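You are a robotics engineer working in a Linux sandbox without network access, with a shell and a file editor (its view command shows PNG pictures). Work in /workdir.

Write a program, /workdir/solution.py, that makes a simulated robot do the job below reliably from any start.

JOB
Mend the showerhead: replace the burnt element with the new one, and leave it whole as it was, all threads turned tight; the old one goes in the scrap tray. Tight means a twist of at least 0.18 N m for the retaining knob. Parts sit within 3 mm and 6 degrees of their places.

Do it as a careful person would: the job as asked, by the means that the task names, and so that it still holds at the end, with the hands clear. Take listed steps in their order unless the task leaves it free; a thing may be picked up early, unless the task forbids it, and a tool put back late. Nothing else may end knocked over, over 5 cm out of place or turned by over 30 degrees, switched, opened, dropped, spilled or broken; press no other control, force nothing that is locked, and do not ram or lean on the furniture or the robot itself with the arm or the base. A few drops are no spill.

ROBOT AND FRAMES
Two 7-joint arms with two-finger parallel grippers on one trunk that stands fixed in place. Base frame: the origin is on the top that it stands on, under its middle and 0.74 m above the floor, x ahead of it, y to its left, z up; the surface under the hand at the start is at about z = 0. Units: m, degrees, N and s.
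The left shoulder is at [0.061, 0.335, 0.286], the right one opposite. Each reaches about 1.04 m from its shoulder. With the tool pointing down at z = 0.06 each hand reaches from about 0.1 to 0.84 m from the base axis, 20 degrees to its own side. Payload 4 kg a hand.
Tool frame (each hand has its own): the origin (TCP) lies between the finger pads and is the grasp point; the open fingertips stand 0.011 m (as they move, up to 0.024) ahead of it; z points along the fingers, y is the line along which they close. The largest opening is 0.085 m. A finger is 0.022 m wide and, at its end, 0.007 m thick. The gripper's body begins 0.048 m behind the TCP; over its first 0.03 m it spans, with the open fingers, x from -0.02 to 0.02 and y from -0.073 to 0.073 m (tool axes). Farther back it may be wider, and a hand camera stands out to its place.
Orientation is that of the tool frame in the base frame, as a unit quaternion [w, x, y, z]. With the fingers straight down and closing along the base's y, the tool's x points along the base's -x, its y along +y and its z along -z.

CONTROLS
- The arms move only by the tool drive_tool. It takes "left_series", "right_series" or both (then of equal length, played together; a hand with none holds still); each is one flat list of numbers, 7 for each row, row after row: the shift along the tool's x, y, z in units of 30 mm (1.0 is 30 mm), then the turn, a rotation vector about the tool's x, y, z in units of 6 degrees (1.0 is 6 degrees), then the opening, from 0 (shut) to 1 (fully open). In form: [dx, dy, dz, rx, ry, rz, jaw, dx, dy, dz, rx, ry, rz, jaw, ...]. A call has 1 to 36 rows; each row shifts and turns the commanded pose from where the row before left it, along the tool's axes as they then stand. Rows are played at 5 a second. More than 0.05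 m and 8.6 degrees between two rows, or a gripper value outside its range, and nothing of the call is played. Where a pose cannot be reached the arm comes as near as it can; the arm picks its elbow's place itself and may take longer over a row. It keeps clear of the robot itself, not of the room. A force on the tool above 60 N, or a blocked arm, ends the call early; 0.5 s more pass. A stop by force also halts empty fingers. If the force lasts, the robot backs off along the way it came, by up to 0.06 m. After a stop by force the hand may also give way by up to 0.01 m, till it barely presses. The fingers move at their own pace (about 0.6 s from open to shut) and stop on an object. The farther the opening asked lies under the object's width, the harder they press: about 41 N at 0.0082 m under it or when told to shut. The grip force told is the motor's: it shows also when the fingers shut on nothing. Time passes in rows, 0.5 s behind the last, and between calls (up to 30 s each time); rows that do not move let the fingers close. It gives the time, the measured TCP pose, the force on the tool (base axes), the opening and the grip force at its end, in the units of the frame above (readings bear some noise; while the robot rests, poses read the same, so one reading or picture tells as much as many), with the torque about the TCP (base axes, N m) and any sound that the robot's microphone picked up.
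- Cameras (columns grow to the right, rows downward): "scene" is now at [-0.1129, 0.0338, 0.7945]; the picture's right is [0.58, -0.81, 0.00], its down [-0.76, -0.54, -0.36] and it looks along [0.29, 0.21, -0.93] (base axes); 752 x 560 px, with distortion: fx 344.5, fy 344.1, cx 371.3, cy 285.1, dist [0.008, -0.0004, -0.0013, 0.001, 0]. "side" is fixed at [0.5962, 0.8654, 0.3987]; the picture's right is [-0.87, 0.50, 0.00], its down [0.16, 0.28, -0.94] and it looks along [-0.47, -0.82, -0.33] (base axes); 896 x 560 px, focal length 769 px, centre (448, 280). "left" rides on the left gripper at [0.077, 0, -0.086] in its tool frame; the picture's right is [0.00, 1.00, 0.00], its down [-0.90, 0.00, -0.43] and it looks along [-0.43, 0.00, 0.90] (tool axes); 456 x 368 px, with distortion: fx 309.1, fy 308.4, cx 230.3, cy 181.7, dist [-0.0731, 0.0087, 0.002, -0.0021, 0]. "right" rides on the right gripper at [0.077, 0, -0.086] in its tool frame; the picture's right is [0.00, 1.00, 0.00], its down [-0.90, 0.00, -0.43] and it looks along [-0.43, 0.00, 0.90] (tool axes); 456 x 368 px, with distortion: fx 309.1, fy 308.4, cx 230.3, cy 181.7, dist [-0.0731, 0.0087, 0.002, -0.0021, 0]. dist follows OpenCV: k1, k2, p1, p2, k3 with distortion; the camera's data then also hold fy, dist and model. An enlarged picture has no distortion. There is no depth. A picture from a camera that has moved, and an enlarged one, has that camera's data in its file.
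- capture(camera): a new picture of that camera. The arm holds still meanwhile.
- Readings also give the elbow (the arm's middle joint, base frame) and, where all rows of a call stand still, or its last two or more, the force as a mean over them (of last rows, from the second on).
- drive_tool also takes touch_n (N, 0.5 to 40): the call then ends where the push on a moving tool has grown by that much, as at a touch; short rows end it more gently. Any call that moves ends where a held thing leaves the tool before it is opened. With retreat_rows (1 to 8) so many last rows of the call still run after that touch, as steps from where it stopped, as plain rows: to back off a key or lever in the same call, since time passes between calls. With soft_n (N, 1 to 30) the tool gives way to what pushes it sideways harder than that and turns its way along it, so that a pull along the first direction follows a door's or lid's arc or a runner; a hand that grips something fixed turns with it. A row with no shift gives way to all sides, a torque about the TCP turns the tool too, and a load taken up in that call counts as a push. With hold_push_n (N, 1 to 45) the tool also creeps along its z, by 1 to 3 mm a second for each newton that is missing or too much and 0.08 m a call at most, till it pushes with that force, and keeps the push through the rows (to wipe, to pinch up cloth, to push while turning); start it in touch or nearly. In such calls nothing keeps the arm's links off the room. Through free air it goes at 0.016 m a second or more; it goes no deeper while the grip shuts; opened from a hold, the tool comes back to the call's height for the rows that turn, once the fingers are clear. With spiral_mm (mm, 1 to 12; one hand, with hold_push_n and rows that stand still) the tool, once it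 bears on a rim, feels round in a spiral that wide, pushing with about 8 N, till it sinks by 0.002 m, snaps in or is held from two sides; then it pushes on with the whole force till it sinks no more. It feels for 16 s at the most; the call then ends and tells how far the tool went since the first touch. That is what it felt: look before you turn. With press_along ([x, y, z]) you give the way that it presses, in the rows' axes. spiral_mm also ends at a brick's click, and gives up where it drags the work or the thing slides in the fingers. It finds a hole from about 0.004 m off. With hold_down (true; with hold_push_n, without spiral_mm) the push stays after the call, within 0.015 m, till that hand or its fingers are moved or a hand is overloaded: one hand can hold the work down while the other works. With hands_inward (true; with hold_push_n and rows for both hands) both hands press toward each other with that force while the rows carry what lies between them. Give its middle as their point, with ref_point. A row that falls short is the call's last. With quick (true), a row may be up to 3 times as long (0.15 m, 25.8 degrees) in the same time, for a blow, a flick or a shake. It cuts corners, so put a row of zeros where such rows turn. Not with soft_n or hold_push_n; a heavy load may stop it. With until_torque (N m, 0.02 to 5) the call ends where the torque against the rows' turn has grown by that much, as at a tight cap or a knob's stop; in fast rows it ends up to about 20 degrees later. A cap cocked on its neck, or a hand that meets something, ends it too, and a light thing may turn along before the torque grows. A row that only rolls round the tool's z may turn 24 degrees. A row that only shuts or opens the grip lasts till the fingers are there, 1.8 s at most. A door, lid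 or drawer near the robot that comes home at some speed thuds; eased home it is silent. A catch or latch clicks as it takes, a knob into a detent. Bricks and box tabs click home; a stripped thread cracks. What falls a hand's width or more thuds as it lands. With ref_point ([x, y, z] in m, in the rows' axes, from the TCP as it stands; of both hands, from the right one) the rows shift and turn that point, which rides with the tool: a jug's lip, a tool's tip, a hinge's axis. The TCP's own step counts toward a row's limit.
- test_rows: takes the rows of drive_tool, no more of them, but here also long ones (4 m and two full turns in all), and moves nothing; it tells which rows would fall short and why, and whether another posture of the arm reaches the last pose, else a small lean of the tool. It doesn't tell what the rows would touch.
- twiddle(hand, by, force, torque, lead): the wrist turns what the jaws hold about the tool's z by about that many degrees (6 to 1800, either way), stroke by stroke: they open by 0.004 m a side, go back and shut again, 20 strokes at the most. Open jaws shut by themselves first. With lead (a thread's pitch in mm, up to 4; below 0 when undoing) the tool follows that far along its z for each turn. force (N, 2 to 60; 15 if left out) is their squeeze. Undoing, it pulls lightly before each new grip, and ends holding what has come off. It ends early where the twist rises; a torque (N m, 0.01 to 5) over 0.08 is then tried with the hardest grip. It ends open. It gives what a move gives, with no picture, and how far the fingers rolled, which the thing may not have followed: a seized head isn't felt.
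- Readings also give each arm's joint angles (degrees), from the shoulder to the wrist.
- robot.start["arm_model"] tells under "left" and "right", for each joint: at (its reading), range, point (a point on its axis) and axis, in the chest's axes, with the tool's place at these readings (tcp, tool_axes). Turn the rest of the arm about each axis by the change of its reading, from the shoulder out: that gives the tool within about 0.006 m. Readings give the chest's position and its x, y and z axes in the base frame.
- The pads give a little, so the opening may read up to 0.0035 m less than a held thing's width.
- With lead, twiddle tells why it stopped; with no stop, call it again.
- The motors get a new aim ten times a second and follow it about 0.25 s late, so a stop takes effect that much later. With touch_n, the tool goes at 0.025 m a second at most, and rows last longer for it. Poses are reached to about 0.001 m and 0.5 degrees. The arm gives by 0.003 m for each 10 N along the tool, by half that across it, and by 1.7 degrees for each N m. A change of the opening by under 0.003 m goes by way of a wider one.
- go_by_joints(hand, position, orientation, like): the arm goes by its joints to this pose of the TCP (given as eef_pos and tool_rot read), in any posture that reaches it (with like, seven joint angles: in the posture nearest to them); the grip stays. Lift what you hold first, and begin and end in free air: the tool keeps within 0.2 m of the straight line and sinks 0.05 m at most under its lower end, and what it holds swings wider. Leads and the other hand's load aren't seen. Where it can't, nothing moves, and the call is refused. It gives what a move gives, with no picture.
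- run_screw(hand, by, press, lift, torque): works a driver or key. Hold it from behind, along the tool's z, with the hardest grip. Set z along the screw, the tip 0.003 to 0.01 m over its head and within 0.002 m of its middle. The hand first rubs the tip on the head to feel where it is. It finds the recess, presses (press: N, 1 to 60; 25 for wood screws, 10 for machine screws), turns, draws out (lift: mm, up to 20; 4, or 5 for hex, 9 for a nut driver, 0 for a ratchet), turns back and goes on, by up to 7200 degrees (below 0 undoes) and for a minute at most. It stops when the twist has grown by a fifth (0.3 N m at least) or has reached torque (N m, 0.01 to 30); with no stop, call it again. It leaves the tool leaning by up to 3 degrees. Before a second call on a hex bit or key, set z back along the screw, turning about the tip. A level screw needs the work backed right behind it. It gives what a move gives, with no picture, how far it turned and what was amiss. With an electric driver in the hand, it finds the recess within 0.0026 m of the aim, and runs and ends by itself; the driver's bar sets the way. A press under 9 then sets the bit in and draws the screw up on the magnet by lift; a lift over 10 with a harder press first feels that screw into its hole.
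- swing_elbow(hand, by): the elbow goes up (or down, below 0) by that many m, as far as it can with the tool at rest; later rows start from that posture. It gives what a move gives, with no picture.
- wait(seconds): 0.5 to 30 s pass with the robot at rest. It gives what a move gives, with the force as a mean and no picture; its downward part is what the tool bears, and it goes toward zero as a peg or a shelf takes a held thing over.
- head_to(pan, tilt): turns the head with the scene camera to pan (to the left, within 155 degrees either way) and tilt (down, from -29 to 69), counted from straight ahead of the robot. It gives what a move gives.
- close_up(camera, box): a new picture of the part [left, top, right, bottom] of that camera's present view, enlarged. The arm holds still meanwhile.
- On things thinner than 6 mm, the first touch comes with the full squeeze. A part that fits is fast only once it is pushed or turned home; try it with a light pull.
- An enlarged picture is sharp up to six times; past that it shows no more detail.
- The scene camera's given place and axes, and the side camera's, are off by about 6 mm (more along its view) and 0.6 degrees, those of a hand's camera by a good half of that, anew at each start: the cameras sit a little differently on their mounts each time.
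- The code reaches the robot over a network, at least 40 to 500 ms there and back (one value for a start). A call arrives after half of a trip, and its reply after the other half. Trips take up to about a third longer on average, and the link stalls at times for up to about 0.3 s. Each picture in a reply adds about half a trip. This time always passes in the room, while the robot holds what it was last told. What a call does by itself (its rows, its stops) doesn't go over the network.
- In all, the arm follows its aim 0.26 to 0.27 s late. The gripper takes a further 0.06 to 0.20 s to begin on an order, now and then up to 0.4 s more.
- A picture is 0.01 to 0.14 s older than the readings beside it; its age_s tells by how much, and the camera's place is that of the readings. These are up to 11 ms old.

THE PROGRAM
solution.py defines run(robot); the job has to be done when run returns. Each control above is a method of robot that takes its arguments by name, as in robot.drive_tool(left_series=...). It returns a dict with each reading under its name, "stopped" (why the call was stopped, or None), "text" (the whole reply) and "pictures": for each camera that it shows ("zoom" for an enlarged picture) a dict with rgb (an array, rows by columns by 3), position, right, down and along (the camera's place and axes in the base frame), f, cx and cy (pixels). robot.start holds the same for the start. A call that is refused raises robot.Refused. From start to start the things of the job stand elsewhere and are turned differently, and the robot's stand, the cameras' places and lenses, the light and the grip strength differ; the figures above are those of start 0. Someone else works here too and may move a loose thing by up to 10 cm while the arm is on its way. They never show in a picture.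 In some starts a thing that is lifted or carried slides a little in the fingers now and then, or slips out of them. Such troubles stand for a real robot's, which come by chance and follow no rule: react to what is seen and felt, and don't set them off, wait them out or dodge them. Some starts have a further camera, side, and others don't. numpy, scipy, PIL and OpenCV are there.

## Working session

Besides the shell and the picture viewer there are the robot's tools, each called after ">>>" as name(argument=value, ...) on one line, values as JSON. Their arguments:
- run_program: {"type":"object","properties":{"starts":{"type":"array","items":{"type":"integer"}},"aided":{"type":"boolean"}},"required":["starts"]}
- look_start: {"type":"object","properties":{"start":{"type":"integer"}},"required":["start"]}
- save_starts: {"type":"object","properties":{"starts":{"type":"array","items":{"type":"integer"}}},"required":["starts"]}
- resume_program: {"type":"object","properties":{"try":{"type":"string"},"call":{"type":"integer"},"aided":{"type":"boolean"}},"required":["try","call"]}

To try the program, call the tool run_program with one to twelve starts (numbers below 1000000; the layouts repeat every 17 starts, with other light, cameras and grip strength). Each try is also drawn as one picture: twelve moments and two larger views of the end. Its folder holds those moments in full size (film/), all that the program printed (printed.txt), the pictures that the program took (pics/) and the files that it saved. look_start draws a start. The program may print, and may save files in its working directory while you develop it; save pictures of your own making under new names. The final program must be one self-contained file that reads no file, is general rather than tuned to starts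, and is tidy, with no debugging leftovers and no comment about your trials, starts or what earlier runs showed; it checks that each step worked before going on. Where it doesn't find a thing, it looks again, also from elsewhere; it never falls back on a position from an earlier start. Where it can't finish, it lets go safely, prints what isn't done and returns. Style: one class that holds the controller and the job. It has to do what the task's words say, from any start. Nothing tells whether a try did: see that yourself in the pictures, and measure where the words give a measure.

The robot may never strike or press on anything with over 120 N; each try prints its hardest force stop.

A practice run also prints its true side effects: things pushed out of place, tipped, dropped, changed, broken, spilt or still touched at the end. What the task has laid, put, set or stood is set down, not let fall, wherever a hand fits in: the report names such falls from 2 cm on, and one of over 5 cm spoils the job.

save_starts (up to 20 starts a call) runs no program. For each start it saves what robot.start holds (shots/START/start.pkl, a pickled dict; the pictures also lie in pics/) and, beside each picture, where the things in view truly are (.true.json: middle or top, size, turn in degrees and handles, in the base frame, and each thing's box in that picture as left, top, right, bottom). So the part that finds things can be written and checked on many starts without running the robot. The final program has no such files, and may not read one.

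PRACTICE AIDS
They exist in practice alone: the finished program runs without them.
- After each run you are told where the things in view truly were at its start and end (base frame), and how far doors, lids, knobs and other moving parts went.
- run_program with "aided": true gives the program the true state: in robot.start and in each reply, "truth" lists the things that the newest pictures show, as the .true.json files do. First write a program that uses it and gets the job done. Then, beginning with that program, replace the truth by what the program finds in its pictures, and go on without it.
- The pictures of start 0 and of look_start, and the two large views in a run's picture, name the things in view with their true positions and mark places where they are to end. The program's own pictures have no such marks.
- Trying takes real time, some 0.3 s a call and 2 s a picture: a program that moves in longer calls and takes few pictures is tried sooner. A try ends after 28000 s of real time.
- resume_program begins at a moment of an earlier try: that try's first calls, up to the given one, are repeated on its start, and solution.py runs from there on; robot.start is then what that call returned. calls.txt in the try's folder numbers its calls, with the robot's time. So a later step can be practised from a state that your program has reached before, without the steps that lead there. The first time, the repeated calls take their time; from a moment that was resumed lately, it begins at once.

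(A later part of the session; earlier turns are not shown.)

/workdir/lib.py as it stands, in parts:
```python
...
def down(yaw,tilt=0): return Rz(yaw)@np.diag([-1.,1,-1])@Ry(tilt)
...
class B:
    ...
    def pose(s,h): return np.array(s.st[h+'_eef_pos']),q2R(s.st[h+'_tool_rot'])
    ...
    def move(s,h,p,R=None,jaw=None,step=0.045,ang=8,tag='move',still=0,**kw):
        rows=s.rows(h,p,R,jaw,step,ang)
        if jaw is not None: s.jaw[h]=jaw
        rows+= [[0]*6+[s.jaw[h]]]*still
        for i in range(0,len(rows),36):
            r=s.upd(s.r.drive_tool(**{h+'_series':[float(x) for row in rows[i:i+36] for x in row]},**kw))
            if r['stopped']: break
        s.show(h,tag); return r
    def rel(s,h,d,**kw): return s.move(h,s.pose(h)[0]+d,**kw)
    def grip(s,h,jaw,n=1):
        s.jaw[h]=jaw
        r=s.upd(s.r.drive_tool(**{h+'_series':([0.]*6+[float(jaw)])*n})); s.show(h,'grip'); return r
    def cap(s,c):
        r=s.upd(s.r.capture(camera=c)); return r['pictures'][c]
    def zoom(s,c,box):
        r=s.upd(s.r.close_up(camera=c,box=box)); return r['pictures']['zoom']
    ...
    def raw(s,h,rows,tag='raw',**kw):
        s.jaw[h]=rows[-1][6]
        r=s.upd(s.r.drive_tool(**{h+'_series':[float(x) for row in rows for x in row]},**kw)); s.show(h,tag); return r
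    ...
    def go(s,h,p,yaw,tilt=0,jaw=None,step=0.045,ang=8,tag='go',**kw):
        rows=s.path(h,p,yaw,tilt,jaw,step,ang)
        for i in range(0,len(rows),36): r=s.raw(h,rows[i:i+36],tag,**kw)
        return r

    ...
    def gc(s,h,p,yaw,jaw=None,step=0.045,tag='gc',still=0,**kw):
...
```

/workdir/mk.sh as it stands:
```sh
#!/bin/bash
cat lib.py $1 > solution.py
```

```bash
cd /workdir; tail -1 runs/010_start3/calls.txt; python3 - <<'E'
s=open('/workdir/lib.py').read()
s=s.replace("        if r['stopped']:\n            d=","        if 'out of reach' in r['text']: raise SystemExit('reach')\n        if r['stopped']:\n            d=")
open('/workdir/lib.py','w').write(s)
E
cat > e8.py <<'E'
def run(robot):
    b=B(robot); h='right'; g='left'
    b.jaw[g]=0; b.jaw[h]=0.55
    def get(n):
        return [t for t in b.last['truth'] if n in t['name']][0]
    def T(*ns):
        print('   T',[(t['name'][:9],t.get('centre'),t.get('yaw'),t.get('tilt')) for t in b.last.get('truth') or [] if any(n in t['name'] for n in ns)])
    b.rel(h,[0,0,0.11])
    b.grip(g,0.6); p,R=b.pose(g); b.move(g,p-0.16*R[:,2])
    b.go(g,[0.36,0.36,0.28],190,0)
    c=np.array([0.1755,0.098])
    def fetch(name,yaw,z,op,zt):
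        e=b.truth[name]['centre'][:2]
        b.gc(h,[*e,0.20],yaw,jaw=op)
        b.gc(h,[*e,z+0.055],yaw); b.cap(h); b.zoom(h,[110,90,350,300])
        b.gc(h,[*e,z],yaw,step=0.015)
        b.grip(h,0)
        b.gc(h,[*e,zt],yaw)
        b.gc(h,[*c,zt],-20); b.zoom(h,[110,130,350,330]); b.cap(h); T(name,'body')
    b.gc(h,[*c,0.20],-20); b.cap(h); b.zoom(h,[110,90,350,300])
    fetch('new element',-20,0.055,0.55,0.195)
    for dx,dy in ((0.004,0),(0,0.003),(-0.002,0)):
        b.gc(h,[c[0]+dx,c[1]+dy,0.188],-20); T('new')
        r=b.gc(h,[c[0]+dx,c[1]+dy,0.17],-20,step=0.003,touch_n=5,tag=f'ins{dx,dy}'); T('new','body')
        b.gc(h,[c[0]+dx,c[1]+dy,0.19],-20,step=0.01)
    b.zoom(h,[110,130,350,330])
    c=np.array(get('body')['centre'][:2]); a=np.radians(get('body')['yaw']); c=c+0.036*np.array([np.cos(a),np.sin(a)]); print('axis',c)
    b.gc(h,[*c,0.188],-20)
    r=b.gc(h,[*c,0.08],-20,step=0.005,touch_n=4); T('new','body')
    z=b.pose(h)[0][2]
    if z>0.11: return
    for i in range(8):
        b.gc(h,[*c,z-0.002*(i+1)],-20,still=2,tag='press'); T('new')
        if 'click' in b.last['text']: break
    b.cap(h)
    b.grip(h,0.55); b.gc(h,[*c,0.20],-20); b.cap(h); b.zoom(h,[110,90,350,300])
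    for name,yaw,z,op,z0 in (('heating chamber',0,0.058,0.75,0.03),('strainer disc',0,0.029,0.5,0.082),('spray rose',150,0.063,0.55,0.066)):
        fetch(name,yaw,z,op,z+0.14)
        b.gc(h,[*c,z+0.133],-20)
        r=b.gc(h,[*c,z+z0-0.005],-20,step=0.005,touch_n=5,tag='ins'); T(name,'body')
        if b.pose(h)[0][2]>z+z0+0.003: return
        b.grip(h,op); b.gc(h,[*c,0.20],-20); b.cap(h); b.zoom(h,[110,90,350,300]); T(name,'body')
E
./mk.sh e8.py
```

```text
181 290.1 s capture
```

>>> resume_program(try="010_start3", call=181, aided=true)

```text
start 3: the program ran to its end; ended at 395 s after 90 calls; force stops 0; side effects: none; picture: runs/011_start3/film.png
truly, at the start (base frame, m): shower body middle [0.209, 0.107, 0.064], turned -164.0 degrees; spray rose middle [0.175, 0.098, 0.091], turned -164.0 degrees; new element middle [0.217, 0.225, 0.022], turned 133.0 degrees; retaining knob middle [0.175, 0.098, 0.125], turned -164.0 degrees; shower scrap top [0.257, -0.089, 0.004], turned -106.0 degrees; leaflet middle [0.592, 0.078, 0.133], turned -72.0 degrees; small orange t-shirt middle [0.429, 0.43, 0.023]; scrap tray middle [0.257, -0.089, 0.011], turned -106.0 degrees; red plug middle [0.348, 0.545, 0.006], turned 55.0 degrees; red plug middle [0.348, 0.583, 0.006], turned -84.0 degrees; red lead middle [0.463, 0.564, 0.002]; black plug middle [0.398, 0.603, 0.006], turned -75.0 degrees; spares tray middle [0.249, 0.356, 0.011], turned -101.0 degrees; black plug middle [0.398, 0.641, 0.006], turned -70.0 degrees; small yellow t-shirt middle [0.424, -0.253, 0.021]; yellow plug middle [0.348, 0.661, 0.006], turned 69.0 degrees
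truly, at the end (base frame, m): shower body middle [0.209, 0.108, 0.064], turned -163.0 degrees; heating chamber middle [0.175, 0.098, 0.056], turned -149.0 degrees; strainer disc middle [0.175, 0.098, 0.09], turned -153.0 degrees; spray rose middle [0.175, 0.098, 0.091], turned -153.0 degrees; new element middle [0.175, 0.098, 0.052], turned 132.0 degrees; retaining knob middle [0.322, 0.008, 0.009], turned 12.0 degrees; burnt element middle [0.25, -0.089, 0.026], turned -163.0 degrees; shower scrap top [0.257, -0.089, 0.004], turned -106.0 degrees; small orange t-shirt middle [0.429, 0.43, 0.023]; scrap tray middle [0.257, -0.089, 0.011], turned -106.0 degrees; spares tray middle [0.249, 0.356, 0.011], turned -101.0 degrees; red plug middle [0.348, 0.545, 0.006], turned 55.0 degrees; red plug middle [0.348, 0.583, 0.006], turned -84.0 degrees; red lead middle [0.463, 0.564, 0.002]; black plug middle [0.398, 0.603, 0.006], turned -75.0 degrees; black plug middle [0.398, 0.641, 0.006], turned -70.0 degrees
.1] T=[0.02, -0.03, -0.02] w=0.0217 g=43.2 stop=stopped in row 12 q=[63, 34, -18, 103, 13, 46, 73]
   T [('shower bo', [0.209, 0.108, 0.064], -163.0, 0), ('strainer ', [0.174, 0.098, 0.09], -153.0, 0)]
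[grip] t=369.1 right p=[0.1743 0.0981 0.1103] yaw=-19.9 F=[0.39, 0.1, 0.06] T=[0.01, -0.01, -0.02] w=0.0426 g=0.1 stop=None q=[63, 34, -18, 103, 13, 46, 73]
[gc] t=370.3 right p=[0.174  0.0973 0.2014] yaw=-19.9 F=[-0.2, 0.4, 0.0] T=[0.0, -0.01, 0.01] w=0.0426 g=0.0 stop=None q=[60, 26, -21, 96, 10, 60, 76]
   T [('shower bo', [0.209, 0.108, 0.064], -163.0, 0), ('strainer ', [0.174, 0.098, 0.09], -153.0, 0)]
[gc] t=376.0 right p=[ 0.107  -0.0385  0.2   ] yaw=149.6 F=[-0.1, -0.3, -0.1] T=[-0.03, -0.02, -0.02] w=0.0468 g=0.1 stop=None q=[89, 6, 10, 122, -2, 52, -109]
[gc] t=377.0 right p=[ 0.1075 -0.0396  0.119 ] yaw=149.8 F=[-0.6, 0.7, 0.1] T=[-0.02, 0.0, -0.02] w=0.0468 g=0.0 stop=None q=[89, 17, 11, 130, -6, 35, -104]
[gc] t=378.7 right p=[ 0.1073 -0.0395  0.0636] yaw=149.8 F=[-1.3, 0.5, 0.5] T=[0.04, 0.01, -0.01] w=0.0468 g=0.0 stop=None q=[86, 26, 8, 133, -10, 22, -100]
[grip] t=380.4 right p=[ 0.1074 -0.0395  0.0639] yaw=149.7 F=[0.0, -0.23, 0.3] T=[0.02, -0.01, 0.0] w=0.0322 g=42.7 stop=None q=[86, 25, 8, 133, -10, 22, -100]
[gc] t=381.8 right p=[ 0.1081 -0.04    0.2023] yaw=149.7 F=[-0.4, -0.3, -1.1] T=[-0.03, 0.02, -0.03] w=0.0322 g=43.0 stop=None q=[91, 6, 12, 122, -2, 53, -108]
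[gc] t=387.2 right p=[0.1746 0.0975 0.2023] yaw=-20.1 F=[-1.0, 1.0, -0.9] T=[0.01, -0.01, 0.01] w=0.0322 g=42.5 stop=None q=[62, 26, -18, 96, 9, 60, 77]
   T [('shower bo', [0.209, 0.108, 0.064], -163.0, 0), ('spray ros', [0.174, 0.097, 0.163], -154.0, 1)]
[gc] t=388.4 right p=[0.1747 0.0975 0.1956] yaw=-20.1 F=[0.6, -1.2, 0.1] T=[0.01, -0.03, 0.03] w=0.0322 g=43.6 stop=None q=[62, 26, -18, 96, 9, 60, 76]
[ins] t=392.1 right p=[0.1747 0.0978 0.13  ] yaw=-20.1 F=[-0.1, 0.0, 0.9] T=[0.02, -0.04, 0.0] w=0.0322 g=42.5 stop=stopped in row 15 q=[63, 32, -18, 102, 12, 49, 74]
   T [('shower bo', [0.209, 0.108, 0.064], -163.0, 0), ('spray ros', [0.175, 0.098, 0.091], -154.0, 0)]
[grip] t=393.4 right p=[0.1747 0.0979 0.13  ] yaw=-20.1 F=[-0.35, -0.02, 0.19] T=[0.03, 0.03, 0.0] w=0.047 g=0.1 stop=None q=[63, 32, -18, 102, 12, 49, 74]
[gc] t=394.4 right p=[0.1751 0.0975 0.2008] yaw=-20.2 F=[-0.4, -0.1, -0.5] T=[-0.02, 0.01, 0.02] w=0.047 g=0.1 stop=None q=[61, 26, -20, 96, 10, 60, 76]
   T [('shower bo', [0.209, 0.108, 0.064], -163.0, 0), ('spray ros', [0.175, 0.098, 0.091], -153.0, 0)]
```

```bash
cd /workdir; d=$(ls -d runs/* | tail -1); cut -c1-170 $d/printed.txt | sed 's/ q=.*//; s/right p=//' | grep -v "^\[gc"; ls $d/pics/*.png | xargs -n1 basename | tr '\n' ' '
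```

```text
[move] t=289.8 [0.1536 0.0297 0.201 ] yaw=-19.9 F=[0.1, -0.9, -0.5] T=[0.01, -0.03, -0.01] w=0.0467 g=0.0 stop=None
[grip] t=291.0 left p=[0.2642 0.1247 0.031 ] yaw=-163.7 F=[-0.08, -0.02, 0.24] T=[0.04, 0.0, 0.0] w=0.0513 g=0.2 stop=None
[move] t=292.4 left p=[0.3528 0.1521 0.1632] yaw=-163.6 F=[0.3, -0.6, 0.9] T=[0.05, -0.02, 0.0] w=0.0513 g=0.0 stop=None
[go] t=295.2 left p=[0.3596 0.3593 0.2778] yaw=-170.1 F=[0.4, -0.1, 0.3] T=[0.0, 0.05, -0.02] w=0.0513 g=0.1 stop=None
[grip] t=302.0 [0.2168 0.2241 0.0551] yaw=-19.9 F=[-0.06, -0.02, -0.09] T=[-0.01, 0.02, -0.02] w=0.0317 g=42.8 stop=None
   T [('shower bo', [0.21, 0.108, 0.064], -163.0, 0), ('new eleme', [0.176, 0.097, 0.162], 133.0, 0)]
   T [('new eleme', [0.18, 0.097, 0.155], 133.0, 0)]
[ins(0.004, 0)] t=307.4 [0.18   0.0974 0.183 ] yaw=-19.9 F=[0.9, 0.5, -0.7] T=[-0.01, 0.03, 0.02] w=0.0317 g=42.8 stop=stopped in row 4 
   T [('shower bo', [0.21, 0.108, 0.064], -163.0, 0), ('new eleme', [0.18, 0.097, 0.15], 133.0, 0)]
   T [('new eleme', [0.176, 0.101, 0.155], 133.0, 0)]
[ins(0, 0.003)] t=310.5 [0.1754 0.1007 0.183 ] yaw=-19.9 F=[-0.1, -0.5, 0.4] T=[-0.03, 0.01, 0.02] w=0.0317 g=42.9 stop=stopped in row 4 
   T [('shower bo', [0.21, 0.108, 0.064], -163.0, 0), ('new eleme', [0.176, 0.101, 0.15], 133.0, 0)]
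   T [('new eleme', [0.174, 0.097, 0.155], 133.0, 0)]
[ins(-0.002, 0)] t=313.9 [0.1735 0.0978 0.1702] yaw=-19.9 F=[0.3, -0.3, -1.1] T=[-0.02, -0.02, 0.0] w=0.0317 g=42.7 stop=None
   T [('shower bo', [0.209, 0.108, 0.064], -163.0, 0), ('new eleme', [0.174, 0.098, 0.137], 133.0, 0)]
axis [0.1746 0.0975]
      ['heard: snap']
   T [('shower bo', [0.209, 0.108, 0.064], -163.0, 0), ('new eleme', [0.175, 0.098, 0.052], 133.0, 0)]
[press] t=322.4 [0.1747 0.0977 0.085 ] yaw=-19.9 F=[0.0, -0.48, 4.64] T=[-0.07, 0.08, 0.03] w=0.0317 g=43.0 stop=None
   T [('new eleme', [0.175, 0.098, 0.052], 132.0, 0)]
[press] t=323.6 [0.1747 0.0977 0.085 ] yaw=-19.8 F=[-0.12, -1.87, 8.71] T=[-0.13, 0.05, 0.0] w=0.0317 g=43.1 stop=None
   T [('new eleme', [0.175, 0.098, 0.052], 132.0, 0)]
[press] t=324.8 [0.1747 0.0978 0.085 ] yaw=-19.8 F=[-0.66, -3.03, 12.72] T=[-0.16, 0.04, 0.02] w=0.0317 g=42.6 stop=None
   T [('new eleme', [0.175, 0.098, 0.052], 132.0, 0)]
[press] t=326.0 [0.1746 0.0979 0.085 ] yaw=-19.8 F=[-0.7, -4.12, 17.27] T=[-0.21, 0.04, 0.03] w=0.0317 g=43.2 stop=None
   T [('new eleme', [0.175, 0.098, 0.052], 132.0, 0)]
[press] t=327.2 [0.1746 0.0979 0.085 ] yaw=-19.8 F=[-0.71, -4.19, 20.85] T=[-0.23, 0.01, 0.01] w=0.0317 g=43.0 stop=None
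   T [('new eleme', [0.175, 0.098, 0.052], 132.0, 0)]
[press] t=328.4 [0.1746 0.0979 0.0849] yaw=-19.8 F=[-1.14, -5.37, 25.04] T=[-0.26, 0.06, 0.02] w=0.0317 g=43.3 stop=None
   T [('new eleme', [0.175, 0.098, 0.052], 132.0, 0)]
[press] t=329.6 [0.1747 0.098  0.0849] yaw=-19.8 F=[-1.27, -6.65, 29.15] T=[-0.21, 0.07, 0.03] w=0.0317 g=42.8 stop=None
   T [('new eleme', [0.175, 0.098, 0.052], 132.0, 0)]
[press] t=330.9 [0.1748 0.0981 0.0842] yaw=-19.8 F=[-1.73, -7.98, 31.95] T=[-0.29, 0.06, 0.07] w=0.0317 g=43.0 stop=None
   T [('new eleme', [0.175, 0.098, 0.052], 132.0, 0)]
[grip] t=333.1 [0.1746 0.0976 0.0841] yaw=-19.8 F=[0.05, 0.23, 0.16] T=[0.01, -0.01, -0.02] w=0.047 g=0.2 stop=None
[grip] t=341.4 [ 0.3897 -0.1256  0.0574] yaw=-0.0 F=[0.07, -0.02, -0.03] T=[0.01, -0.01, 0.01] w=0.0475 g=42.7 stop=None
   T [('shower bo', [0.209, 0.108, 0.064], -163.0, 0), ('heating c', [0.175, 0.097, 0.167], -149.0, 0)]
[ins] t=351.2 [0.1745 0.0976 0.0878] yaw=-19.8 F=[-0.2, -0.7, 0.8] T=[-0.01, -0.01, -0.02] w=0.0475 g=42.6 stop=stopped in row 22
   T [('shower bo', [0.209, 0.108, 0.064], -163.0, 0), ('heating c', [0.175, 0.097, 0.056], -149.0, 0)]
[grip] t=352.2 [0.1745 0.0976 0.0877] yaw=-19.9 F=[-0.07, -0.03, 0.17] T=[0.01, 0.0, -0.01] w=0.0635 g=0.1 stop=None
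   T [('shower bo', [0.209, 0.108, 0.064], -163.0, 0), ('heating c', [0.175, 0.097, 0.056], -149.0, 0)]
[grip] t=360.3 [ 0.3861 -0.0296  0.0281] yaw=-0.1 F=[0.08, -0.2, 0.73] T=[0.0, 0.0, 0.02] w=0.0217 g=42.6 stop=None
   T [('shower bo', [0.209, 0.108, 0.064], -163.0, 0), ('strainer ', [0.174, 0.098, 0.149], -153.0, 0)]
[ins] t=367.9 [0.1743 0.0981 0.1103] yaw=-19.9 F=[0.7, -0.3, -0.1] T=[0.02, -0.03, -0.02] w=0.0217 g=43.2 stop=stopped in row 12
   T [('shower bo', [0.209, 0.108, 0.064], -163.0, 0), ('strainer ', [0.174, 0.098, 0.09], -153.0, 0)]
[grip] t=369.1 [0.1743 0.0981 0.1103] yaw=-19.9 F=[0.39, 0.1, 0.06] T=[0.01, -0.01, -0.02] w=0.0426 g=0.1 stop=None
   T [('shower bo', [0.209, 0.108, 0.064], -163.0, 0), ('strainer ', [0.174, 0.098, 0.09], -153.0, 0)]
[grip] t=380.4 [ 0.1074 -0.0395  0.0639] yaw=149.7 F=[0.0, -0.23, 0.3] T=[0.02, -0.01, 0.0] w=0.0322 g=42.7 stop=None
   T [('shower bo', [0.209, 0.108, 0.064], -163.0, 0), ('spray ros', [0.174, 0.097, 0.163], -154.0, 1)]
[ins] t=392.1 [0.1747 0.0978 0.13  ] yaw=-20.1 F=[-0.1, 0.0, 0.9] T=[0.02, -0.04, 0.0] w=0.0322 g=42.5 stop=stopped in row 15
   T [('shower bo', [0.209, 0.108, 0.064], -163.0, 0), ('spray ros', [0.175, 0.098, 0.091], -154.0, 0)]
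[grip] t=393.4 [0.1747 0.0979 0.13  ] yaw=-20.1 F=[-0.35, -0.02, 0.19] T=[0.03, 0.03, 0.0] w=0.047 g=0.1 stop=None
   T [('shower bo', [0.209, 0.108, 0.064], -163.0, 0), ('spray ros', [0.175, 0.098, 0.091], -153.0, 0)]
221_right.png 228_right.png 229_zoom.png 232_right.png 233_zoom.png 238_zoom.png 239_right.png 250_zoom.png 262_right.png 265_right.png 266_zoom.png 269_right.png 270_zoom.png 275_zoom.png 276_right.png 282_right.png 283_zoom.png 286_right.png 287_zoom.png 292_zoom.png 293_right.png 299_right.png 300_zoom.png 303_right.png 304_zoom.png 310_zoom.png 311_right.png 316_right.png 317_zoom.png 
```

```bash
cd /workdir; tail -1 runs/011_start3/calls.txt; cat > e9.py <<'E'
def run(robot):
    b=B(robot); h='right'; g='left'
    b.jaw[h]=0.55
    def T(*ns):
        print('   T',[(t['name'][:9],t.get('centre'),t.get('yaw'),t.get('tilt')) for t in b.last.get('truth') or [] if any(n in t['name'] for n in ns)])
    c=np.array([0.175,0.098]); e=[0.322,0.008]
    b.gc(h,[*e,0.2],-60)
    b.gc(h,[*e,0.08],-60); b.cap(h); b.zoom(h,[110,90,350,300])
    b.gc(h,[*e,0.027],-60,step=0.015)
    b.grip(h,0)
    b.gc(h,[*e,0.17],-60)
    b.gc(h,[*c,0.17],-60); b.zoom(h,[110,130,350,330]); T('knob')
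    a=17; u=np.array([np.cos(np.radians(a)),np.sin(np.radians(a)),0])
    G=np.r_[c,0.030]+0.083*u; R=down(a+180,-35)
    b.go(g,G-0.12*R[:,2],a+180,-35,jaw=0.6)
    b.go(g,G-0.02*R[:,2],a+180,-35)
    b.go(g,G,a+180,-35,step=0.01)
    b.grip(g,0); T('body','rose')
    b.gc(h,[*c,0.159],30)
    b.gc(h,[*c,0.14],30,step=0.003,touch_n=3,tag='seat'); T('knob')
    b.raw(h,[[0,0,0.05,0,0,0,0]]+[[0]*7]*2); T('knob')
    for k in range(10):
        r=b.raw(h,[[0]*7]+[[0,0,0.00104/0.03/20,0,0,2.5,0]]*20,until_torque=0.1,tag='screw'); T('knob')
        if r['stopped']: break
        b.raw(h,[[0,0,0,0,0,0,0.5]]+[[0,0,0,0,0,-2.5,0.5]]*20)
    print(r['text'].split('\n')[0:2],r['stopped'])
    b.raw(h,[[0]*7]*3,tag='rest')
    for k in range(12):
        b.raw(h,[[0,0,0,0,0,0.5,0]]+[[0]*7]*1,tag='tight'); T('knob','body')
        if abs(b.last[h+'_ft_torque'][2])>0.35: break
E
./mk.sh e9.py
```

```text
271 394.6 s close_up
```

>>> resume_program(try="011_start3", call=271, aided=true)

```text
start 3: the program ran to its end; ended at 512 s after 44 calls; force stops 0; side effects: shower body is still touched; shower rose is still touched; shower nut is still touched; picture: runs/012_start3/film.png
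truly, at the start (base frame, m): shower body middle [0.209, 0.107, 0.064], turned -164.0 degrees; spray rose middle [0.175, 0.098, 0.091], turned -164.0 degrees; new element middle [0.217, 0.225, 0.022], turned 133.0 degrees; retaining knob middle [0.175, 0.098, 0.125], turned -164.0 degrees; shower scrap top [0.257, -0.089, 0.004], turned -106.0 degrees; leaflet middle [0.592, 0.078, 0.133], turned -72.0 degrees; small orange t-shirt middle [0.429, 0.43, 0.023]; scrap tray middle [0.257, -0.089, 0.011], turned -106.0 degrees; red plug middle [0.348, 0.545, 0.006], turned 55.0 degrees; red plug middle [0.348, 0.583, 0.006], turned -84.0 degrees; red lead middle [0.463, 0.564, 0.002]; black plug middle [0.398, 0.603, 0.006], turned -75.0 degrees; spares tray middle [0.249, 0.356, 0.011], turned -101.0 degrees; black plug middle [0.398, 0.641, 0.006], turned -70.0 degrees; small yellow t-shirt middle [0.424, -0.253, 0.021]; yellow plug middle [0.348, 0.661, 0.006], turned 69.0 degrees
truly, at the end (base frame, m): shower body middle [0.209, 0.109, 0.064], turned -163.0 degrees; heating chamber middle [0.175, 0.098, 0.056], turned -147.0 degrees; strainer disc middle [0.175, 0.098, 0.09], turned -153.0 degrees; spray rose middle [0.175, 0.098, 0.091], turned -149.0 degrees; new element middle [0.175, 0.098, 0.052], turned 132.0 degrees; retaining knob middle [0.175, 0.098, 0.125], turned 124.0 degrees; burnt element middle [0.25, -0.089, 0.026], turned -163.0 degrees; shower scrap top [0.257, -0.089, 0.004], turned -106.0 degrees; scrap tray middle [0.257, -0.089, 0.011], turned -106.0 degrees; spares tray middle [0.249, 0.356, 0.011], turned -101.0 degrees; leaflet middle [0.592, 0.078, 0.133], turned -72.0 degrees; small orange t-shirt middle [0.429, 0.43, 0.023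]; small yellow t-shirt middle [0.424, -0.253, 0.021]; red plug middle [0.348, 0.545, 0.006], turned 55.0 degrees
04] w=0.0318 g=42.5 stop=None q=[47, 36, -43, 101, 29, 54, 100]
   T [('shower bo', [0.209, 0.109, 0.064], -163.0, 0), ('retaining', [0.175, 0.098, 0.125], 151.0, 0)]
[tight] t=503.3 right p=[0.175  0.0982 0.1388] yaw=17.6 F=[-0.8, -0.1, -0.2] T=[0.13, 0.04, 0.03] w=0.0318 g=42.9 stop=None q=[47, 36, -42, 101, 28, 54, 97]
   T [('shower bo', [0.209, 0.109, 0.064], -163.0, 0), ('retaining', [0.175, 0.098, 0.125], 148.0, 0)]
[tight] t=504.4 right p=[0.175  0.0981 0.1388] yaw=14.8 F=[-0.2, -0.7, 0.3] T=[0.02, -0.01, 0.02] w=0.0318 g=42.7 stop=None q=[48, 36, -41, 101, 28, 54, 95]
   T [('shower bo', [0.209, 0.109, 0.064], -163.0, 0), ('retaining', [0.175, 0.098, 0.125], 145.0, 0)]
[tight] t=505.4 right p=[0.175  0.0984 0.1389] yaw=11.6 F=[-0.4, 0.2, -0.5] T=[0.28, -0.06, 0.09] w=0.0318 g=42.6 stop=None q=[48, 36, -40, 101, 27, 54, 92]
   T [('shower bo', [0.209, 0.109, 0.064], -163.0, 0), ('retaining', [0.175, 0.098, 0.125], 142.0, 0)]
[tight] t=506.4 right p=[0.1749 0.0982 0.1388] yaw=8.7 F=[0.7, -1.0, -0.5] T=[0.1, 0.0, 0.04] w=0.0318 g=42.6 stop=None q=[48, 35, -40, 101, 27, 53, 90]
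   T [('shower bo', [0.209, 0.109, 0.064], -163.0, 0), ('retaining', [0.175, 0.098, 0.125], 139.0, 0)]
[tight] t=507.4 right p=[0.1751 0.0985 0.1387] yaw=5.7 F=[-0.2, -0.9, 0.3] T=[0.24, -0.03, 0.03] w=0.0318 g=43.0 stop=None q=[49, 35, -39, 101, 26, 53, 87]
   T [('shower bo', [0.209, 0.109, 0.064], -163.0, 0), ('retaining', [0.175, 0.099, 0.126], 136.0, 0)]
[tight] t=508.4 right p=[0.1751 0.0981 0.1386] yaw=2.7 F=[0.2, -0.5, -0.3] T=[0.24, -0.03, 0.03] w=0.0318 g=42.3 stop=None q=[49, 35, -38, 101, 26, 53, 85]
   T [('shower bo', [0.209, 0.109, 0.064], -163.0, 0), ('retaining', [0.175, 0.098, 0.125], 133.0, 0)]
[tight] t=509.4 right p=[0.1752 0.0983 0.1387] yaw=-0.3 F=[0.0, -0.3, 0.4] T=[0.31, -0.05, 0.06] w=0.0318 g=43.1 stop=None q=[50, 35, -37, 101, 25, 53, 82]
   T [('shower bo', [0.209, 0.109, 0.064], -163.0, 0), ('retaining', [0.175, 0.098, 0.125], 130.0, 0)]
[tight] t=510.5 right p=[0.1752 0.0984 0.1387] yaw=-3.6 F=[0.2, -0.6, -0.3] T=[0.27, -0.02, 0.04] w=0.0318 g=43.0 stop=None q=[50, 34, -36, 101, 24, 53, 80]
   T [('shower bo', [0.209, 0.109, 0.064], -163.0, 0), ('retaining', [0.175, 0.099, 0.126], 127.0, 0)]
[tight] t=511.5 right p=[0.1751 0.0982 0.1386] yaw=-6.4 F=[0.2, -0.8, -0.1] T=[0.34, -0.06, 0.08] w=0.0318 g=42.6 stop=None q=[51, 34, -36, 101, 24, 52, 77]
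   T [('shower bo', [0.209, 0.109, 0.064], -163.0, 0), ('retaining', [0.175, 0.098, 0.125], 124.0, 0)]
```

```bash
cd /workdir; d=$(ls -d runs/* | tail -1); cut -c1-270 $d/printed.txt | sed 's/right p=//' | grep -v "^\[gc"; ls $d/pics/*.png | xargs -n1 basename | tr '\n' ' '
```

```text
[grip] t=402.2 [0.322  0.008  0.0266] yaw=-59.9 F=[-0.02, -0.11, -0.03] T=[0.02, 0.02, -0.02] w=0.032 g=42.7 stop=None q=[48, 40, -6, 110, 7, 30, 62]
   T [('retaining', [0.174, 0.098, 0.153], 12.0, 0)]
[go] t=407.9 left p=[0.3211 0.1433 0.1292] yaw=-163.0 F=[0.8, -0.8, 0.2] T=[0.01, 0.01, -0.03] w=0.0511 g=0.1 stop=None q=[33, 38, 23, 104, -30, 76, -10]
[go] t=409.8 left p=[0.2647 0.1253 0.0447] yaw=-163.0 F=[0.2, 0.3, -0.3] T=[0.02, -0.02, -0.01] w=0.0511 g=0.0 stop=None q=[35, 44, 18, 116, -38, 59, -5]
[go] t=410.8 left p=[0.2537 0.122  0.031 ] yaw=-163.0 F=[-0.5, 0.9, -0.7] T=[0.02, 0.01, -0.02] w=0.0511 g=0.1 stop=None q=[35, 46, 17, 117, -40, 56, -4]
[grip] t=412.6 left p=[0.2538 0.1221 0.0312] yaw=-163.1 F=[0.15, 0.08, 0.12] T=[-0.09, -0.06, -0.05] w=0.0246 g=42.8 stop=None q=[35, 46, 17, 117, -40, 56, -3]
   T [('shower bo', [0.209, 0.108, 0.064], -163.0, 0), ('spray ros', [0.174, 0.098, 0.091], -150.0, 0)]
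[seat] t=417.0 [0.1752 0.0978 0.1529] yaw=29.8 F=[-0.6, 0.1, 0.1] T=[0.01, 0.01, 0.0] w=0.032 g=42.5 stop=stopped in row 4  q=[53, 32, -32, 100, 20, 54, 117]
   T [('retaining', [0.175, 0.098, 0.135], 102.0, 0)]
[raw] t=418.2 [0.1748 0.0978 0.1518] yaw=29.8 F=[-0.17, -0.51, 1.13] T=[0.0, 0.01, -0.04] w=0.032 g=43.0 stop=None q=[53, 32, -32, 100, 20, 54, 117]
   T [('retaining', [0.175, 0.098, 0.134], 102.0, 0)]
[screw] t=423.6 [0.1747 0.0981 0.1495] yaw=90.1 F=[-1.1, -2.6, -0.3] T=[-0.07, 0.01, 0.0] w=0.032 g=42.6 stop=None q=[109, 36, 52, 102, -32, 59, -134]
   T [('retaining', [0.175, 0.098, 0.132], 162.0, 0)]
[raw] t=429.5 [0.1758 0.0978 0.1503] yaw=30.1 F=[-0.1, -0.1, 0.5] T=[0.0, 0.02, -0.01] w=0.0422 g=0.1 stop=None q=[42, 39, -52, 99, 35, 60, 104]
[screw] t=435.2 [0.1749 0.0983 0.1487] yaw=89.9 F=[0.1, -1.0, 2.5] T=[-0.02, 0.0, -0.03] w=0.032 g=42.8 stop=None q=[108, 35, 51, 102, -32, 58, -135]
   T [('retaining', [0.175, 0.098, 0.131], -138.0, 0)]
[raw] t=440.8 [0.1748 0.0974 0.1473] yaw=30.0 F=[-0.3, 0.5, 0.4] T=[0.01, -0.01, -0.01] w=0.0429 g=0.2 stop=None q=[44, 38, -49, 100, 33, 58, 106]
[screw] t=446.3 [0.1746 0.0977 0.1465] yaw=90.2 F=[-0.3, 0.8, 0.0] T=[-0.01, -0.02, 0.02] w=0.0312 g=42.8 stop=None q=[110, 37, 55, 102, -35, 60, -132]
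   T [('retaining', [0.175, 0.098, 0.13], -78.0, 0)]
[raw] t=451.8 [0.1753 0.0981 0.1462] yaw=30.2 F=[0.4, -0.6, 0.5] T=[0.0, 0.02, -0.03] w=0.0424 g=0.1 stop=None q=[44, 38, -49, 100, 33, 58, 105]
[screw] t=457.5 [0.1748 0.0984 0.1453] yaw=90.0 F=[-0.4, -0.7, 1.8] T=[0.0, 0.0, 0.01] w=0.0321 g=42.7 stop=None q=[107, 35, 49, 102, -31, 57, -135]
   T [('retaining', [0.175, 0.098, 0.129], -18.0, 0)]
[raw] t=463.0 [0.1752 0.0985 0.1444] yaw=30.3 F=[1.1, 0.1, 0.3] T=[0.03, -0.03, -0.02] w=0.0426 g=0.0 stop=None q=[44, 38, -48, 100, 33, 57, 106]
[screw] t=468.6 [0.1748 0.0977 0.1432] yaw=89.8 F=[0.9, -1.3, 3.0] T=[-0.08, 0.02, 0.03] w=0.0319 g=42.7 stop=None q=[108, 36, 51, 103, -32, 57, -134]
   T [('retaining', [0.175, 0.098, 0.128], 42.0, 0)]
[raw] t=474.1 [0.1748 0.0979 0.1419] yaw=30.3 F=[-0.2, -0.1, 0.7] T=[0.04, 0.02, -0.01] w=0.0429 g=0.0 stop=None q=[45, 37, -46, 100, 32, 56, 107]
[screw] t=479.8 [0.1748 0.0984 0.1408] yaw=89.9 F=[-0.8, -1.3, 2.2] T=[-0.04, 0.05, -0.04] w=0.0312 g=42.8 stop=None q=[107, 36, 50, 102, -32, 57, -134]
   T [('retaining', [0.175, 0.098, 0.126], 102.0, 0)]
[raw] t=485.3 [0.1754 0.0981 0.1401] yaw=30.3 F=[0.4, -0.3, 0.0] T=[-0.01, 0.03, 0.02] w=0.0426 g=0.0 stop=None q=[45, 38, -47, 100, 32, 56, 106]
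[screw] t=490.9 [0.1747 0.0984 0.1391] yaw=89.8 F=[-0.9, -0.5, 3.8] T=[0.01, 0.0, 0.03] w=0.0321 g=42.1 stop=None q=[107, 36, 49, 103, -32, 56, -135]
   T [('retaining', [0.175, 0.098, 0.125], 161.0, 0)]
[raw] t=496.6 [0.1753 0.0975 0.138 ] yaw=30.2 F=[0.2, 0.3, 0.4] T=[0.04, 0.01, 0.01] w=0.0424 g=0.1 stop=None q=[46, 37, -45, 100, 31, 56, 107]
[screw] t=497.8 [0.1748 0.0979 0.1389] yaw=29.3 F=[0.2, -1.0, 0.2] T=[0.18, -0.04, -0.08] w=0.0318 g=42.8 stop=stopped in row 3  q=[46, 37, -45, 101, 31, 55, 107]
      ['stopped in row 3 (right hand): the torque grew by the amount asked; the commanded pose is now the measured one']
   T [('retaining', [0.175, 0.098, 0.125], 160.0, 0)]
['time: 497.8', 'left_eef_pos: [0.2536, 0.1221, 0.0311]'] stopped in row 3 (right hand): the torque grew by the amount asked; the commanded pose is now the measured one
[rest] t=499.1 [0.1748 0.098  0.1389] yaw=29.5 F=[-0.41, -1.38, 1.15] T=[0.09, 0.03, -0.04] w=0.0318 g=43.2 stop=None q=[46, 37, -45, 101, 31, 55, 107]
[tight] t=500.1 [0.1748 0.0981 0.1388] yaw=26.9 F=[-0.2, -1.2, 0.2] T=[0.08, -0.04, 0.05] w=0.0318 g=42.9 stop=None q=[46, 37, -44, 101, 30, 55, 105]
   T [('shower bo', [0.209, 0.108, 0.064], -163.0, 0), ('retaining', [0.174, 0.098, 0.125], 157.0, 0)]
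[tight] t=501.1 [0.1749 0.0981 0.1388] yaw=23.5 F=[-0.3, -0.5, 0.6] T=[0.01, 0.0, 0.06] w=0.0318 g=42.8 stop=None q=[46, 37, -43, 101, 30, 54, 102]
   T [('shower bo', [0.209, 0.108, 0.064], -163.0, 0), ('retaining', [0.175, 0.098, 0.125], 154.0, 0)]
[tight] t=502.1 [0.1749 0.0983 0.1389] yaw=20.7 F=[0.8, -0.4, -0.6] T=[0.24, -0.04, 0.04] w=0.0318 g=42.5 stop=None q=[47, 36, -43, 101, 29, 54, 100]
   T [('shower bo', [0.209, 0.109, 0.064], -163.0, 0), ('retaining', [0.175, 0.098, 0.125], 151.0, 0)]
[tight] t=503.3 [0.175  0.0982 0.1388] yaw=17.6 F=[-0.8, -0.1, -0.2] T=[0.13, 0.04, 0.03] w=0.0318 g=42.9 stop=None q=[47, 36, -42, 101, 28, 54, 97]
   T [('shower bo', [0.209, 0.109, 0.064], -163.0, 0), ('retaining', [0.175, 0.098, 0.125], 148.0, 0)]
[tight] t=504.4 [0.175  0.0981 0.1388] yaw=14.8 F=[-0.2, -0.7, 0.3] T=[0.02, -0.01, 0.02] w=0.0318 g=42.7 stop=None q=[48, 36, -41, 101, 28, 54, 95]
   T [('shower bo', [0.209, 0.109, 0.064], -163.0, 0), ('retaining', [0.175, 0.098, 0.125], 145.0, 0)]
[tight] t=505.4 [0.175  0.0984 0.1389] yaw=11.6 F=[-0.4, 0.2, -0.5] T=[0.28, -0.06, 0.09] w=0.0318 g=42.6 stop=None q=[48, 36, -40, 101, 27, 54, 92]
   T [('shower bo', [0.209, 0.109, 0.064], -163.0, 0), ('retaining', [0.175, 0.098, 0.125], 142.0, 0)]
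[tight] t=506.4 [0.1749 0.0982 0.1388] yaw=8.7 F=[0.7, -1.0, -0.5] T=[0.1, 0.0, 0.04] w=0.0318 g=42.6 stop=None q=[48, 35, -40, 101, 27, 53, 90]
   T [('shower bo', [0.209, 0.109, 0.064], -163.0, 0), ('retaining', [0.175, 0.098, 0.125], 139.0, 0)]
[tight] t=507.4 [0.1751 0.0985 0.1387] yaw=5.7 F=[-0.2, -0.9, 0.3] T=[0.24, -0.03, 0.03] w=0.0318 g=43.0 stop=None q=[49, 35, -39, 101, 26, 53, 87]
   T [('shower bo', [0.209, 0.109, 0.064], -163.0, 0), ('retaining', [0.175, 0.099, 0.126], 136.0, 0)]
[tight] t=508.4 [0.1751 0.0981 0.1386] yaw=2.7 F=[0.2, -0.5, -0.3] T=[0.24, -0.03, 0.03] w=0.0318 g=42.3 stop=None q=[49, 35, -38, 101, 26, 53, 85]
   T [('shower bo', [0.209, 0.109, 0.064], -163.0, 0), ('retaining', [0.175, 0.098, 0.125], 133.0, 0)]
[tight] t=509.4 [0.1752 0.0983 0.1387] yaw=-0.3 F=[0.0, -0.3, 0.4] T=[0.31, -0.05, 0.06] w=0.0318 g=43.1 stop=None q=[50, 35, -37, 101, 25, 53, 82]
   T [('shower bo', [0.209, 0.109, 0.064], -163.0, 0), ('retaining', [0.175, 0.098, 0.125], 130.0, 0)]
[tight] t=510.5 [0.1752 0.0984 0.1387] yaw=-3.6 F=[0.2, -0.6, -0.3] T=[0.27, -0.02, 0.04] w=0.0318 g=43.0 stop=None q=[50, 34, -36, 101, 24, 53, 80]
   T [('shower bo', [0.209, 0.109, 0.064], -163.0, 0), ('retaining', [0.175, 0.099, 0.126], 127.0, 0)]
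[tight] t=511.5 [0.1751 0.0982 0.1386] yaw=-6.4 F=[0.2, -0.8, -0.1] T=[0.34, -0.06, 0.08] w=0.0318 g=42.6 stop=None q=[51, 34, -36, 101, 24, 52, 77]
   T [('shower bo', [0.209, 0.109, 0.064], -163.0, 0), ('retaining', [0.175, 0.098, 0.125], 124.0, 0)]
318_zoom.png 322_right.png 323_zoom.png 328_zoom.png 
```

```bash
cd /workdir; tail -1 runs/012_start3/calls.txt; cat > e10.py <<'E'
def run(robot):
    b=B(robot); h='right'; g='left'
    def T(*ns):
        print('   T',[(t['name'][:9],t.get('centre'),t.get('yaw'),t.get('tilt')) for t in b.last.get('truth') or [] if any(n in t['name'] for n in ns)], b.last['left_force'],b.last['left_ft_torque'])
    c=np.array([0.175,0.098])
    b.grip(h,0.5); b.gc(h,[*c,0.144],20); b.grip(h,0)
    b.raw(h,[[0]*7]*2)
    r=b.raw(h,[[0,0,0,0,0,2,0]]*25,until_torque=0.12,tag='screw'); T('knob','body','rose')
    b.raw(h,[[0]*7]*3,tag='rest')
    for k in range(10):
        b.raw(h,[[0,0,0,0,0,0.5,0]]+[[0]*7]*1,tag='tight'); T('knob','body')
        if abs(b.last[h+'_ft_torque'][2])>0.4: break
    b.raw(h,[[0]*7]*3,tag='rest'); print(b.last['text'])
E
./mk.sh e10.py
```

```text
315 511.5 s drive_tool
```

>>> resume_program(try="012_start3", call=315, aided=true)

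```text
start 3: the program ran to its end; ended at 527 s after 14 calls; force stops 0; side effects: shower body is still touched; shower nut is still touched; picture: runs/013_start3/film.png
truly, at the start (base frame, m): shower body middle [0.209, 0.107, 0.064], turned -164.0 degrees; spray rose middle [0.175, 0.098, 0.091], turned -164.0 degrees; new element middle [0.217, 0.225, 0.022], turned 133.0 degrees; retaining knob middle [0.175, 0.098, 0.125], turned -164.0 degrees; shower scrap top [0.257, -0.089, 0.004], turned -106.0 degrees; leaflet middle [0.592, 0.078, 0.133], turned -72.0 degrees; small orange t-shirt middle [0.429, 0.43, 0.023]; scrap tray middle [0.257, -0.089, 0.011], turned -106.0 degrees; red plug middle [0.348, 0.545, 0.006], turned 55.0 degrees; red plug middle [0.348, 0.583, 0.006], turned -84.0 degrees; red lead middle [0.463, 0.564, 0.002]; black plug middle [0.398, 0.603, 0.006], turned -75.0 degrees; spares tray middle [0.249, 0.356, 0.011], turned -101.0 degrees; black plug middle [0.398, 0.641, 0.006], turned -70.0 degrees; small yellow t-shirt middle [0.424, -0.253, 0.021]; yellow plug middle [0.348, 0.661, 0.006], turned 69.0 degrees
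truly, at the end (base frame, m): shower body middle [0.209, 0.108, 0.064], turned -164.0 degrees; spray rose middle [0.175, 0.099, 0.091], turned -151.0 degrees; retaining knob middle [0.175, 0.099, 0.125], turned -77.0 degrees; burnt element middle [0.25, -0.089, 0.026], turned -163.0 degrees; shower scrap top [0.257, -0.089, 0.004], turned -106.0 degrees; scrap tray middle [0.257, -0.089, 0.011], turned -106.0 degrees; spares tray middle [0.249, 0.356, 0.011], turned -101.0 degrees; leaflet middle [0.592, 0.078, 0.133], turned -72.0 degrees; small orange t-shirt middle [0.429, 0.43, 0.023]; small yellow t-shirt middle [0.424, -0.253, 0.021]; red plug middle [0.348, 0.545, 0.006], turned 55.0 degrees
03, -0.15]
[tight] t=522.0 right p=[0.1742 0.0983 0.1437] yaw=-168.7 F=[-1.2, 0.1, 0.9] T=[0.12, 0.11, 0.26] w=0.0311 g=42.4 stop=None q=[78, 29, 5, 101, -4, 50, -60]
   T [('shower bo', [0.21, 0.108, 0.064], -164.0, 0), ('retaining', [0.175, 0.099, 0.125], -66.0, 0)] [1.0, -0.9, -0.4] [0.02, 0.03, -0.16]
[tight] t=523.0 right p=[0.1738 0.0986 0.1436] yaw=-171.5 F=[-0.9, -0.3, 1.1] T=[-0.15, 0.01, 0.27] w=0.0311 g=42.9 stop=None q=[79, 29, 6, 101, -4, 50, -63]
   T [('shower bo', [0.209, 0.108, 0.064], -164.0, 0), ('retaining', [0.175, 0.099, 0.125], -69.0, 0)] [1.5, -1.6, 0.2] [0.26, -0.02, -0.11]
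[tight] t=524.0 right p=[0.1738 0.0987 0.1436] yaw=-174.4 F=[-0.6, 1.4, 0.3] T=[-0.01, 0.09, 0.36] w=0.0311 g=42.9 stop=None q=[80, 29, 7, 101, -4, 50, -65]
   T [('shower bo', [0.209, 0.108, 0.064], -164.0, 0), ('retaining', [0.175, 0.099, 0.125], -72.0, 0)] [0.8, -2.0, -0.3] [0.18, -0.13, -0.3]
[tight] t=525.0 right p=[0.1741 0.0987 0.1437] yaw=-177.3 F=[-3.0, 1.5, -0.7] T=[-0.31, -0.12, 0.07] w=0.0317 g=42.6 stop=None q=[80, 29, 8, 101, -5, 50, -67]
   T [('shower bo', [0.21, 0.108, 0.064], -164.0, 0), ('retaining', [0.175, 0.099, 0.125], -75.0, 0)] [1.2, -0.2, 0.3] [0.39, 0.23, -0.03]
[tight] t=526.1 right p=[0.1744 0.0994 0.1437] yaw=179.7 F=[-2.6, 0.8, 0.0] T=[0.18, 0.08, 0.42] w=0.0317 g=42.9 stop=None q=[80, 29, 8, 101, -6, 51, -70]
   T [('shower bo', [0.21, 0.109, 0.064], -165.0, 0), ('retaining', [0.175, 0.099, 0.125], -77.0, 0)] [2.0, -1.7, -0.4] [0.12, 0.11, -0.37]
[rest] t=527.3 right p=[0.174  0.0988 0.1434] yaw=179.5 F=[-1.91, 1.28, 0.21] T=[-0.21, -0.01, 0.3] w=0.0317 g=42.8 stop=None q=[80, 29, 8, 101, -6, 51, -70]
time: 527.3
left_eef_pos: [0.2544, 0.1209, 0.031]
left_tool_rot: [0.038, 0.944, 0.136, -0.299]
left_force: [0.6, -0.9, 0.7]
left_mean force: [1.69, -1.3, 0.52]
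left_ft_torque: [0.44, 0.06, -0.18]
left_width: 0.0246
left_gripper_force: 43.2
left_joint angles: [36.0, 46.1, 17.5, 116.5, -39.0, 57.4, -4.0]
left_elbow: [0.3121, 0.1588, 0.5769]
right_eef_pos: [0.174, 0.0988, 0.1434]
right_tool_rot: [0.001, 1.0, -0.004, -0.004]
right_force: [-1.3, 2.1, -0.5]
right_mean force: [-1.91, 1.28, 0.21]
right_ft_torque: [-0.21, -0.01, 0.3]
right_width: 0.0317
right_gripper_force: 42.8
right_joint angles: [80.3, 28.8, 8.2, 101.2, -5.7, 50.6, -70.0]
right_elbow: [0.1012, -0.1282, 0.654]
right joints allow a turn about the tool's z of: [140.0, -310.0]
chest position: [-0.0, -0.0, 0.2859]
chest axes: [[1.0, 0.0, 0.0], [0.0, 1.0, 0.0], [0.0, 0.0, 1.0]]
```

```bash
cd /workdir; d=$(ls -d runs/* | tail -1); cut -c1-200 $d/printed.txt | sed 's/right p=//;s/ q=.*//' | head -22
```

```text
[grip] t=510.4 [0.175  0.0976 0.1386] yaw=-7.5 F=[0.17, -0.03, 0.21] T=[0.0, -0.04, -0.02] w=0.0425 g=0.1 stop=None
[gc] t=511.8 [0.1755 0.0985 0.1442] yaw=20.3 F=[0.0, 0.0, 0.2] T=[-0.04, 0.03, 0.01] w=0.0425 g=0.1 stop=None
[grip] t=512.8 [0.1756 0.0983 0.1442] yaw=20.1 F=[0.22, -0.97, 0.77] T=[-0.03, -0.05, -0.01] w=0.0311 g=42.9 stop=None
[raw] t=513.8 [0.1756 0.0983 0.1442] yaw=20.1 F=[0.56, -1.43, 0.8] T=[-0.01, 0.0, -0.02] w=0.0311 g=43.6 stop=None
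[screw] t=517.7 [0.1743 0.0982 0.1438] yaw=-160.4 F=[-1.0, -1.6, 0.3] T=[0.1, -0.04, -0.12] w=0.0311 g=42.8 stop=stopped in row 17
      ['stopped in row 17 (right hand): the torque grew by the amount asked; the commanded pose is now the measured one']
   T [('shower bo', [0.21, 0.108, 0.064], -164.0, 0), ('spray ros', [0.176, 0.098, 0.091], -151.0, 0), ('retaining', [0.175, 0.099, 0.125], -58.0, 0)] [-0.1, 1.9, 0.0] [-0.05, 0.08, 0.09]
[rest] t=518.9 [0.1741 0.0983 0.1438] yaw=-160.1 F=[-0.31, -1.16, 0.34] T=[-0.02, -0.07, 0.09] w=0.0311 g=42.8 stop=None
[tight] t=519.9 [0.1739 0.0983 0.1437] yaw=-162.5 F=[-0.8, 0.5, -0.7] T=[0.06, -0.01, 0.13] w=0.0311 g=42.5 stop=None
   T [('shower bo', [0.209, 0.108, 0.064], -164.0, 0), ('retaining', [0.175, 0.099, 0.125], -60.0, 0)] [0.9, -1.2, 0.5] [0.06, -0.03, -0.1]
[tight] t=521.0 [0.1738 0.0983 0.1437] yaw=-165.7 F=[-0.9, -0.2, -0.1] T=[-0.1, 0.0, 0.22] w=0.0311 g=42.6 stop=None
   T [('shower bo', [0.209, 0.108, 0.064], -164.0, 0), ('retaining', [0.175, 0.099, 0.125], -64.0, 0)] [0.0, -1.1, 0.2] [0.14, -0.03, -0.15]
[tight] t=522.0 [0.1742 0.0983 0.1437] yaw=-168.7 F=[-1.2, 0.1, 0.9] T=[0.12, 0.11, 0.26] w=0.0311 g=42.4 stop=None
   T [('shower bo', [0.21, 0.108, 0.064], -164.0, 0), ('retaining', [0.175, 0.099, 0.125], -66.0, 0)] [1.0, -0.9, -0.4] [0.02, 0.03, -0.16]
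[tight] t=523.0 [0.1738 0.0986 0.1436] yaw=-171.5 F=[-0.9, -0.3, 1.1] T=[-0.15, 0.01, 0.27] w=0.0311 g=42.9 stop=None
   T [('shower bo', [0.209, 0.108, 0.064], -164.0, 0), ('retaining', [0.175, 0.099, 0.125], -69.0, 0)] [1.5, -1.6, 0.2] [0.26, -0.02, -0.11]
[tight] t=524.0 [0.1738 0.0987 0.1436] yaw=-174.4 F=[-0.6, 1.4, 0.3] T=[-0.01, 0.09, 0.36] w=0.0311 g=42.9 stop=None
   T [('shower bo', [0.209, 0.108, 0.064], -164.0, 0), ('retaining', [0.175, 0.099, 0.125], -72.0, 0)] [0.8, -2.0, -0.3] [0.18, -0.13, -0.3]
[tight] t=525.0 [0.1741 0.0987 0.1437] yaw=-177.3 F=[-3.0, 1.5, -0.7] T=[-0.31, -0.12, 0.07] w=0.0317 g=42.6 stop=None
   T [('shower bo', [0.21, 0.108, 0.064], -164.0, 0), ('retaining', [0.175, 0.099, 0.125], -75.0, 0)] [1.2, -0.2, 0.3] [0.39, 0.23, -0.03]
[tight] t=526.1 [0.1744 0.0994 0.1437] yaw=179.7 F=[-2.6, 0.8, 0.0] T=[0.18, 0.08, 0.42] w=0.0317 g=42.9 stop=None
   T [('shower bo', [0.21, 0.109, 0.064], -165.0, 0), ('retaining', [0.175, 0.099, 0.125], -77.0, 0)] [2.0, -1.7, -0.4] [0.12, 0.11, -0.37]
```

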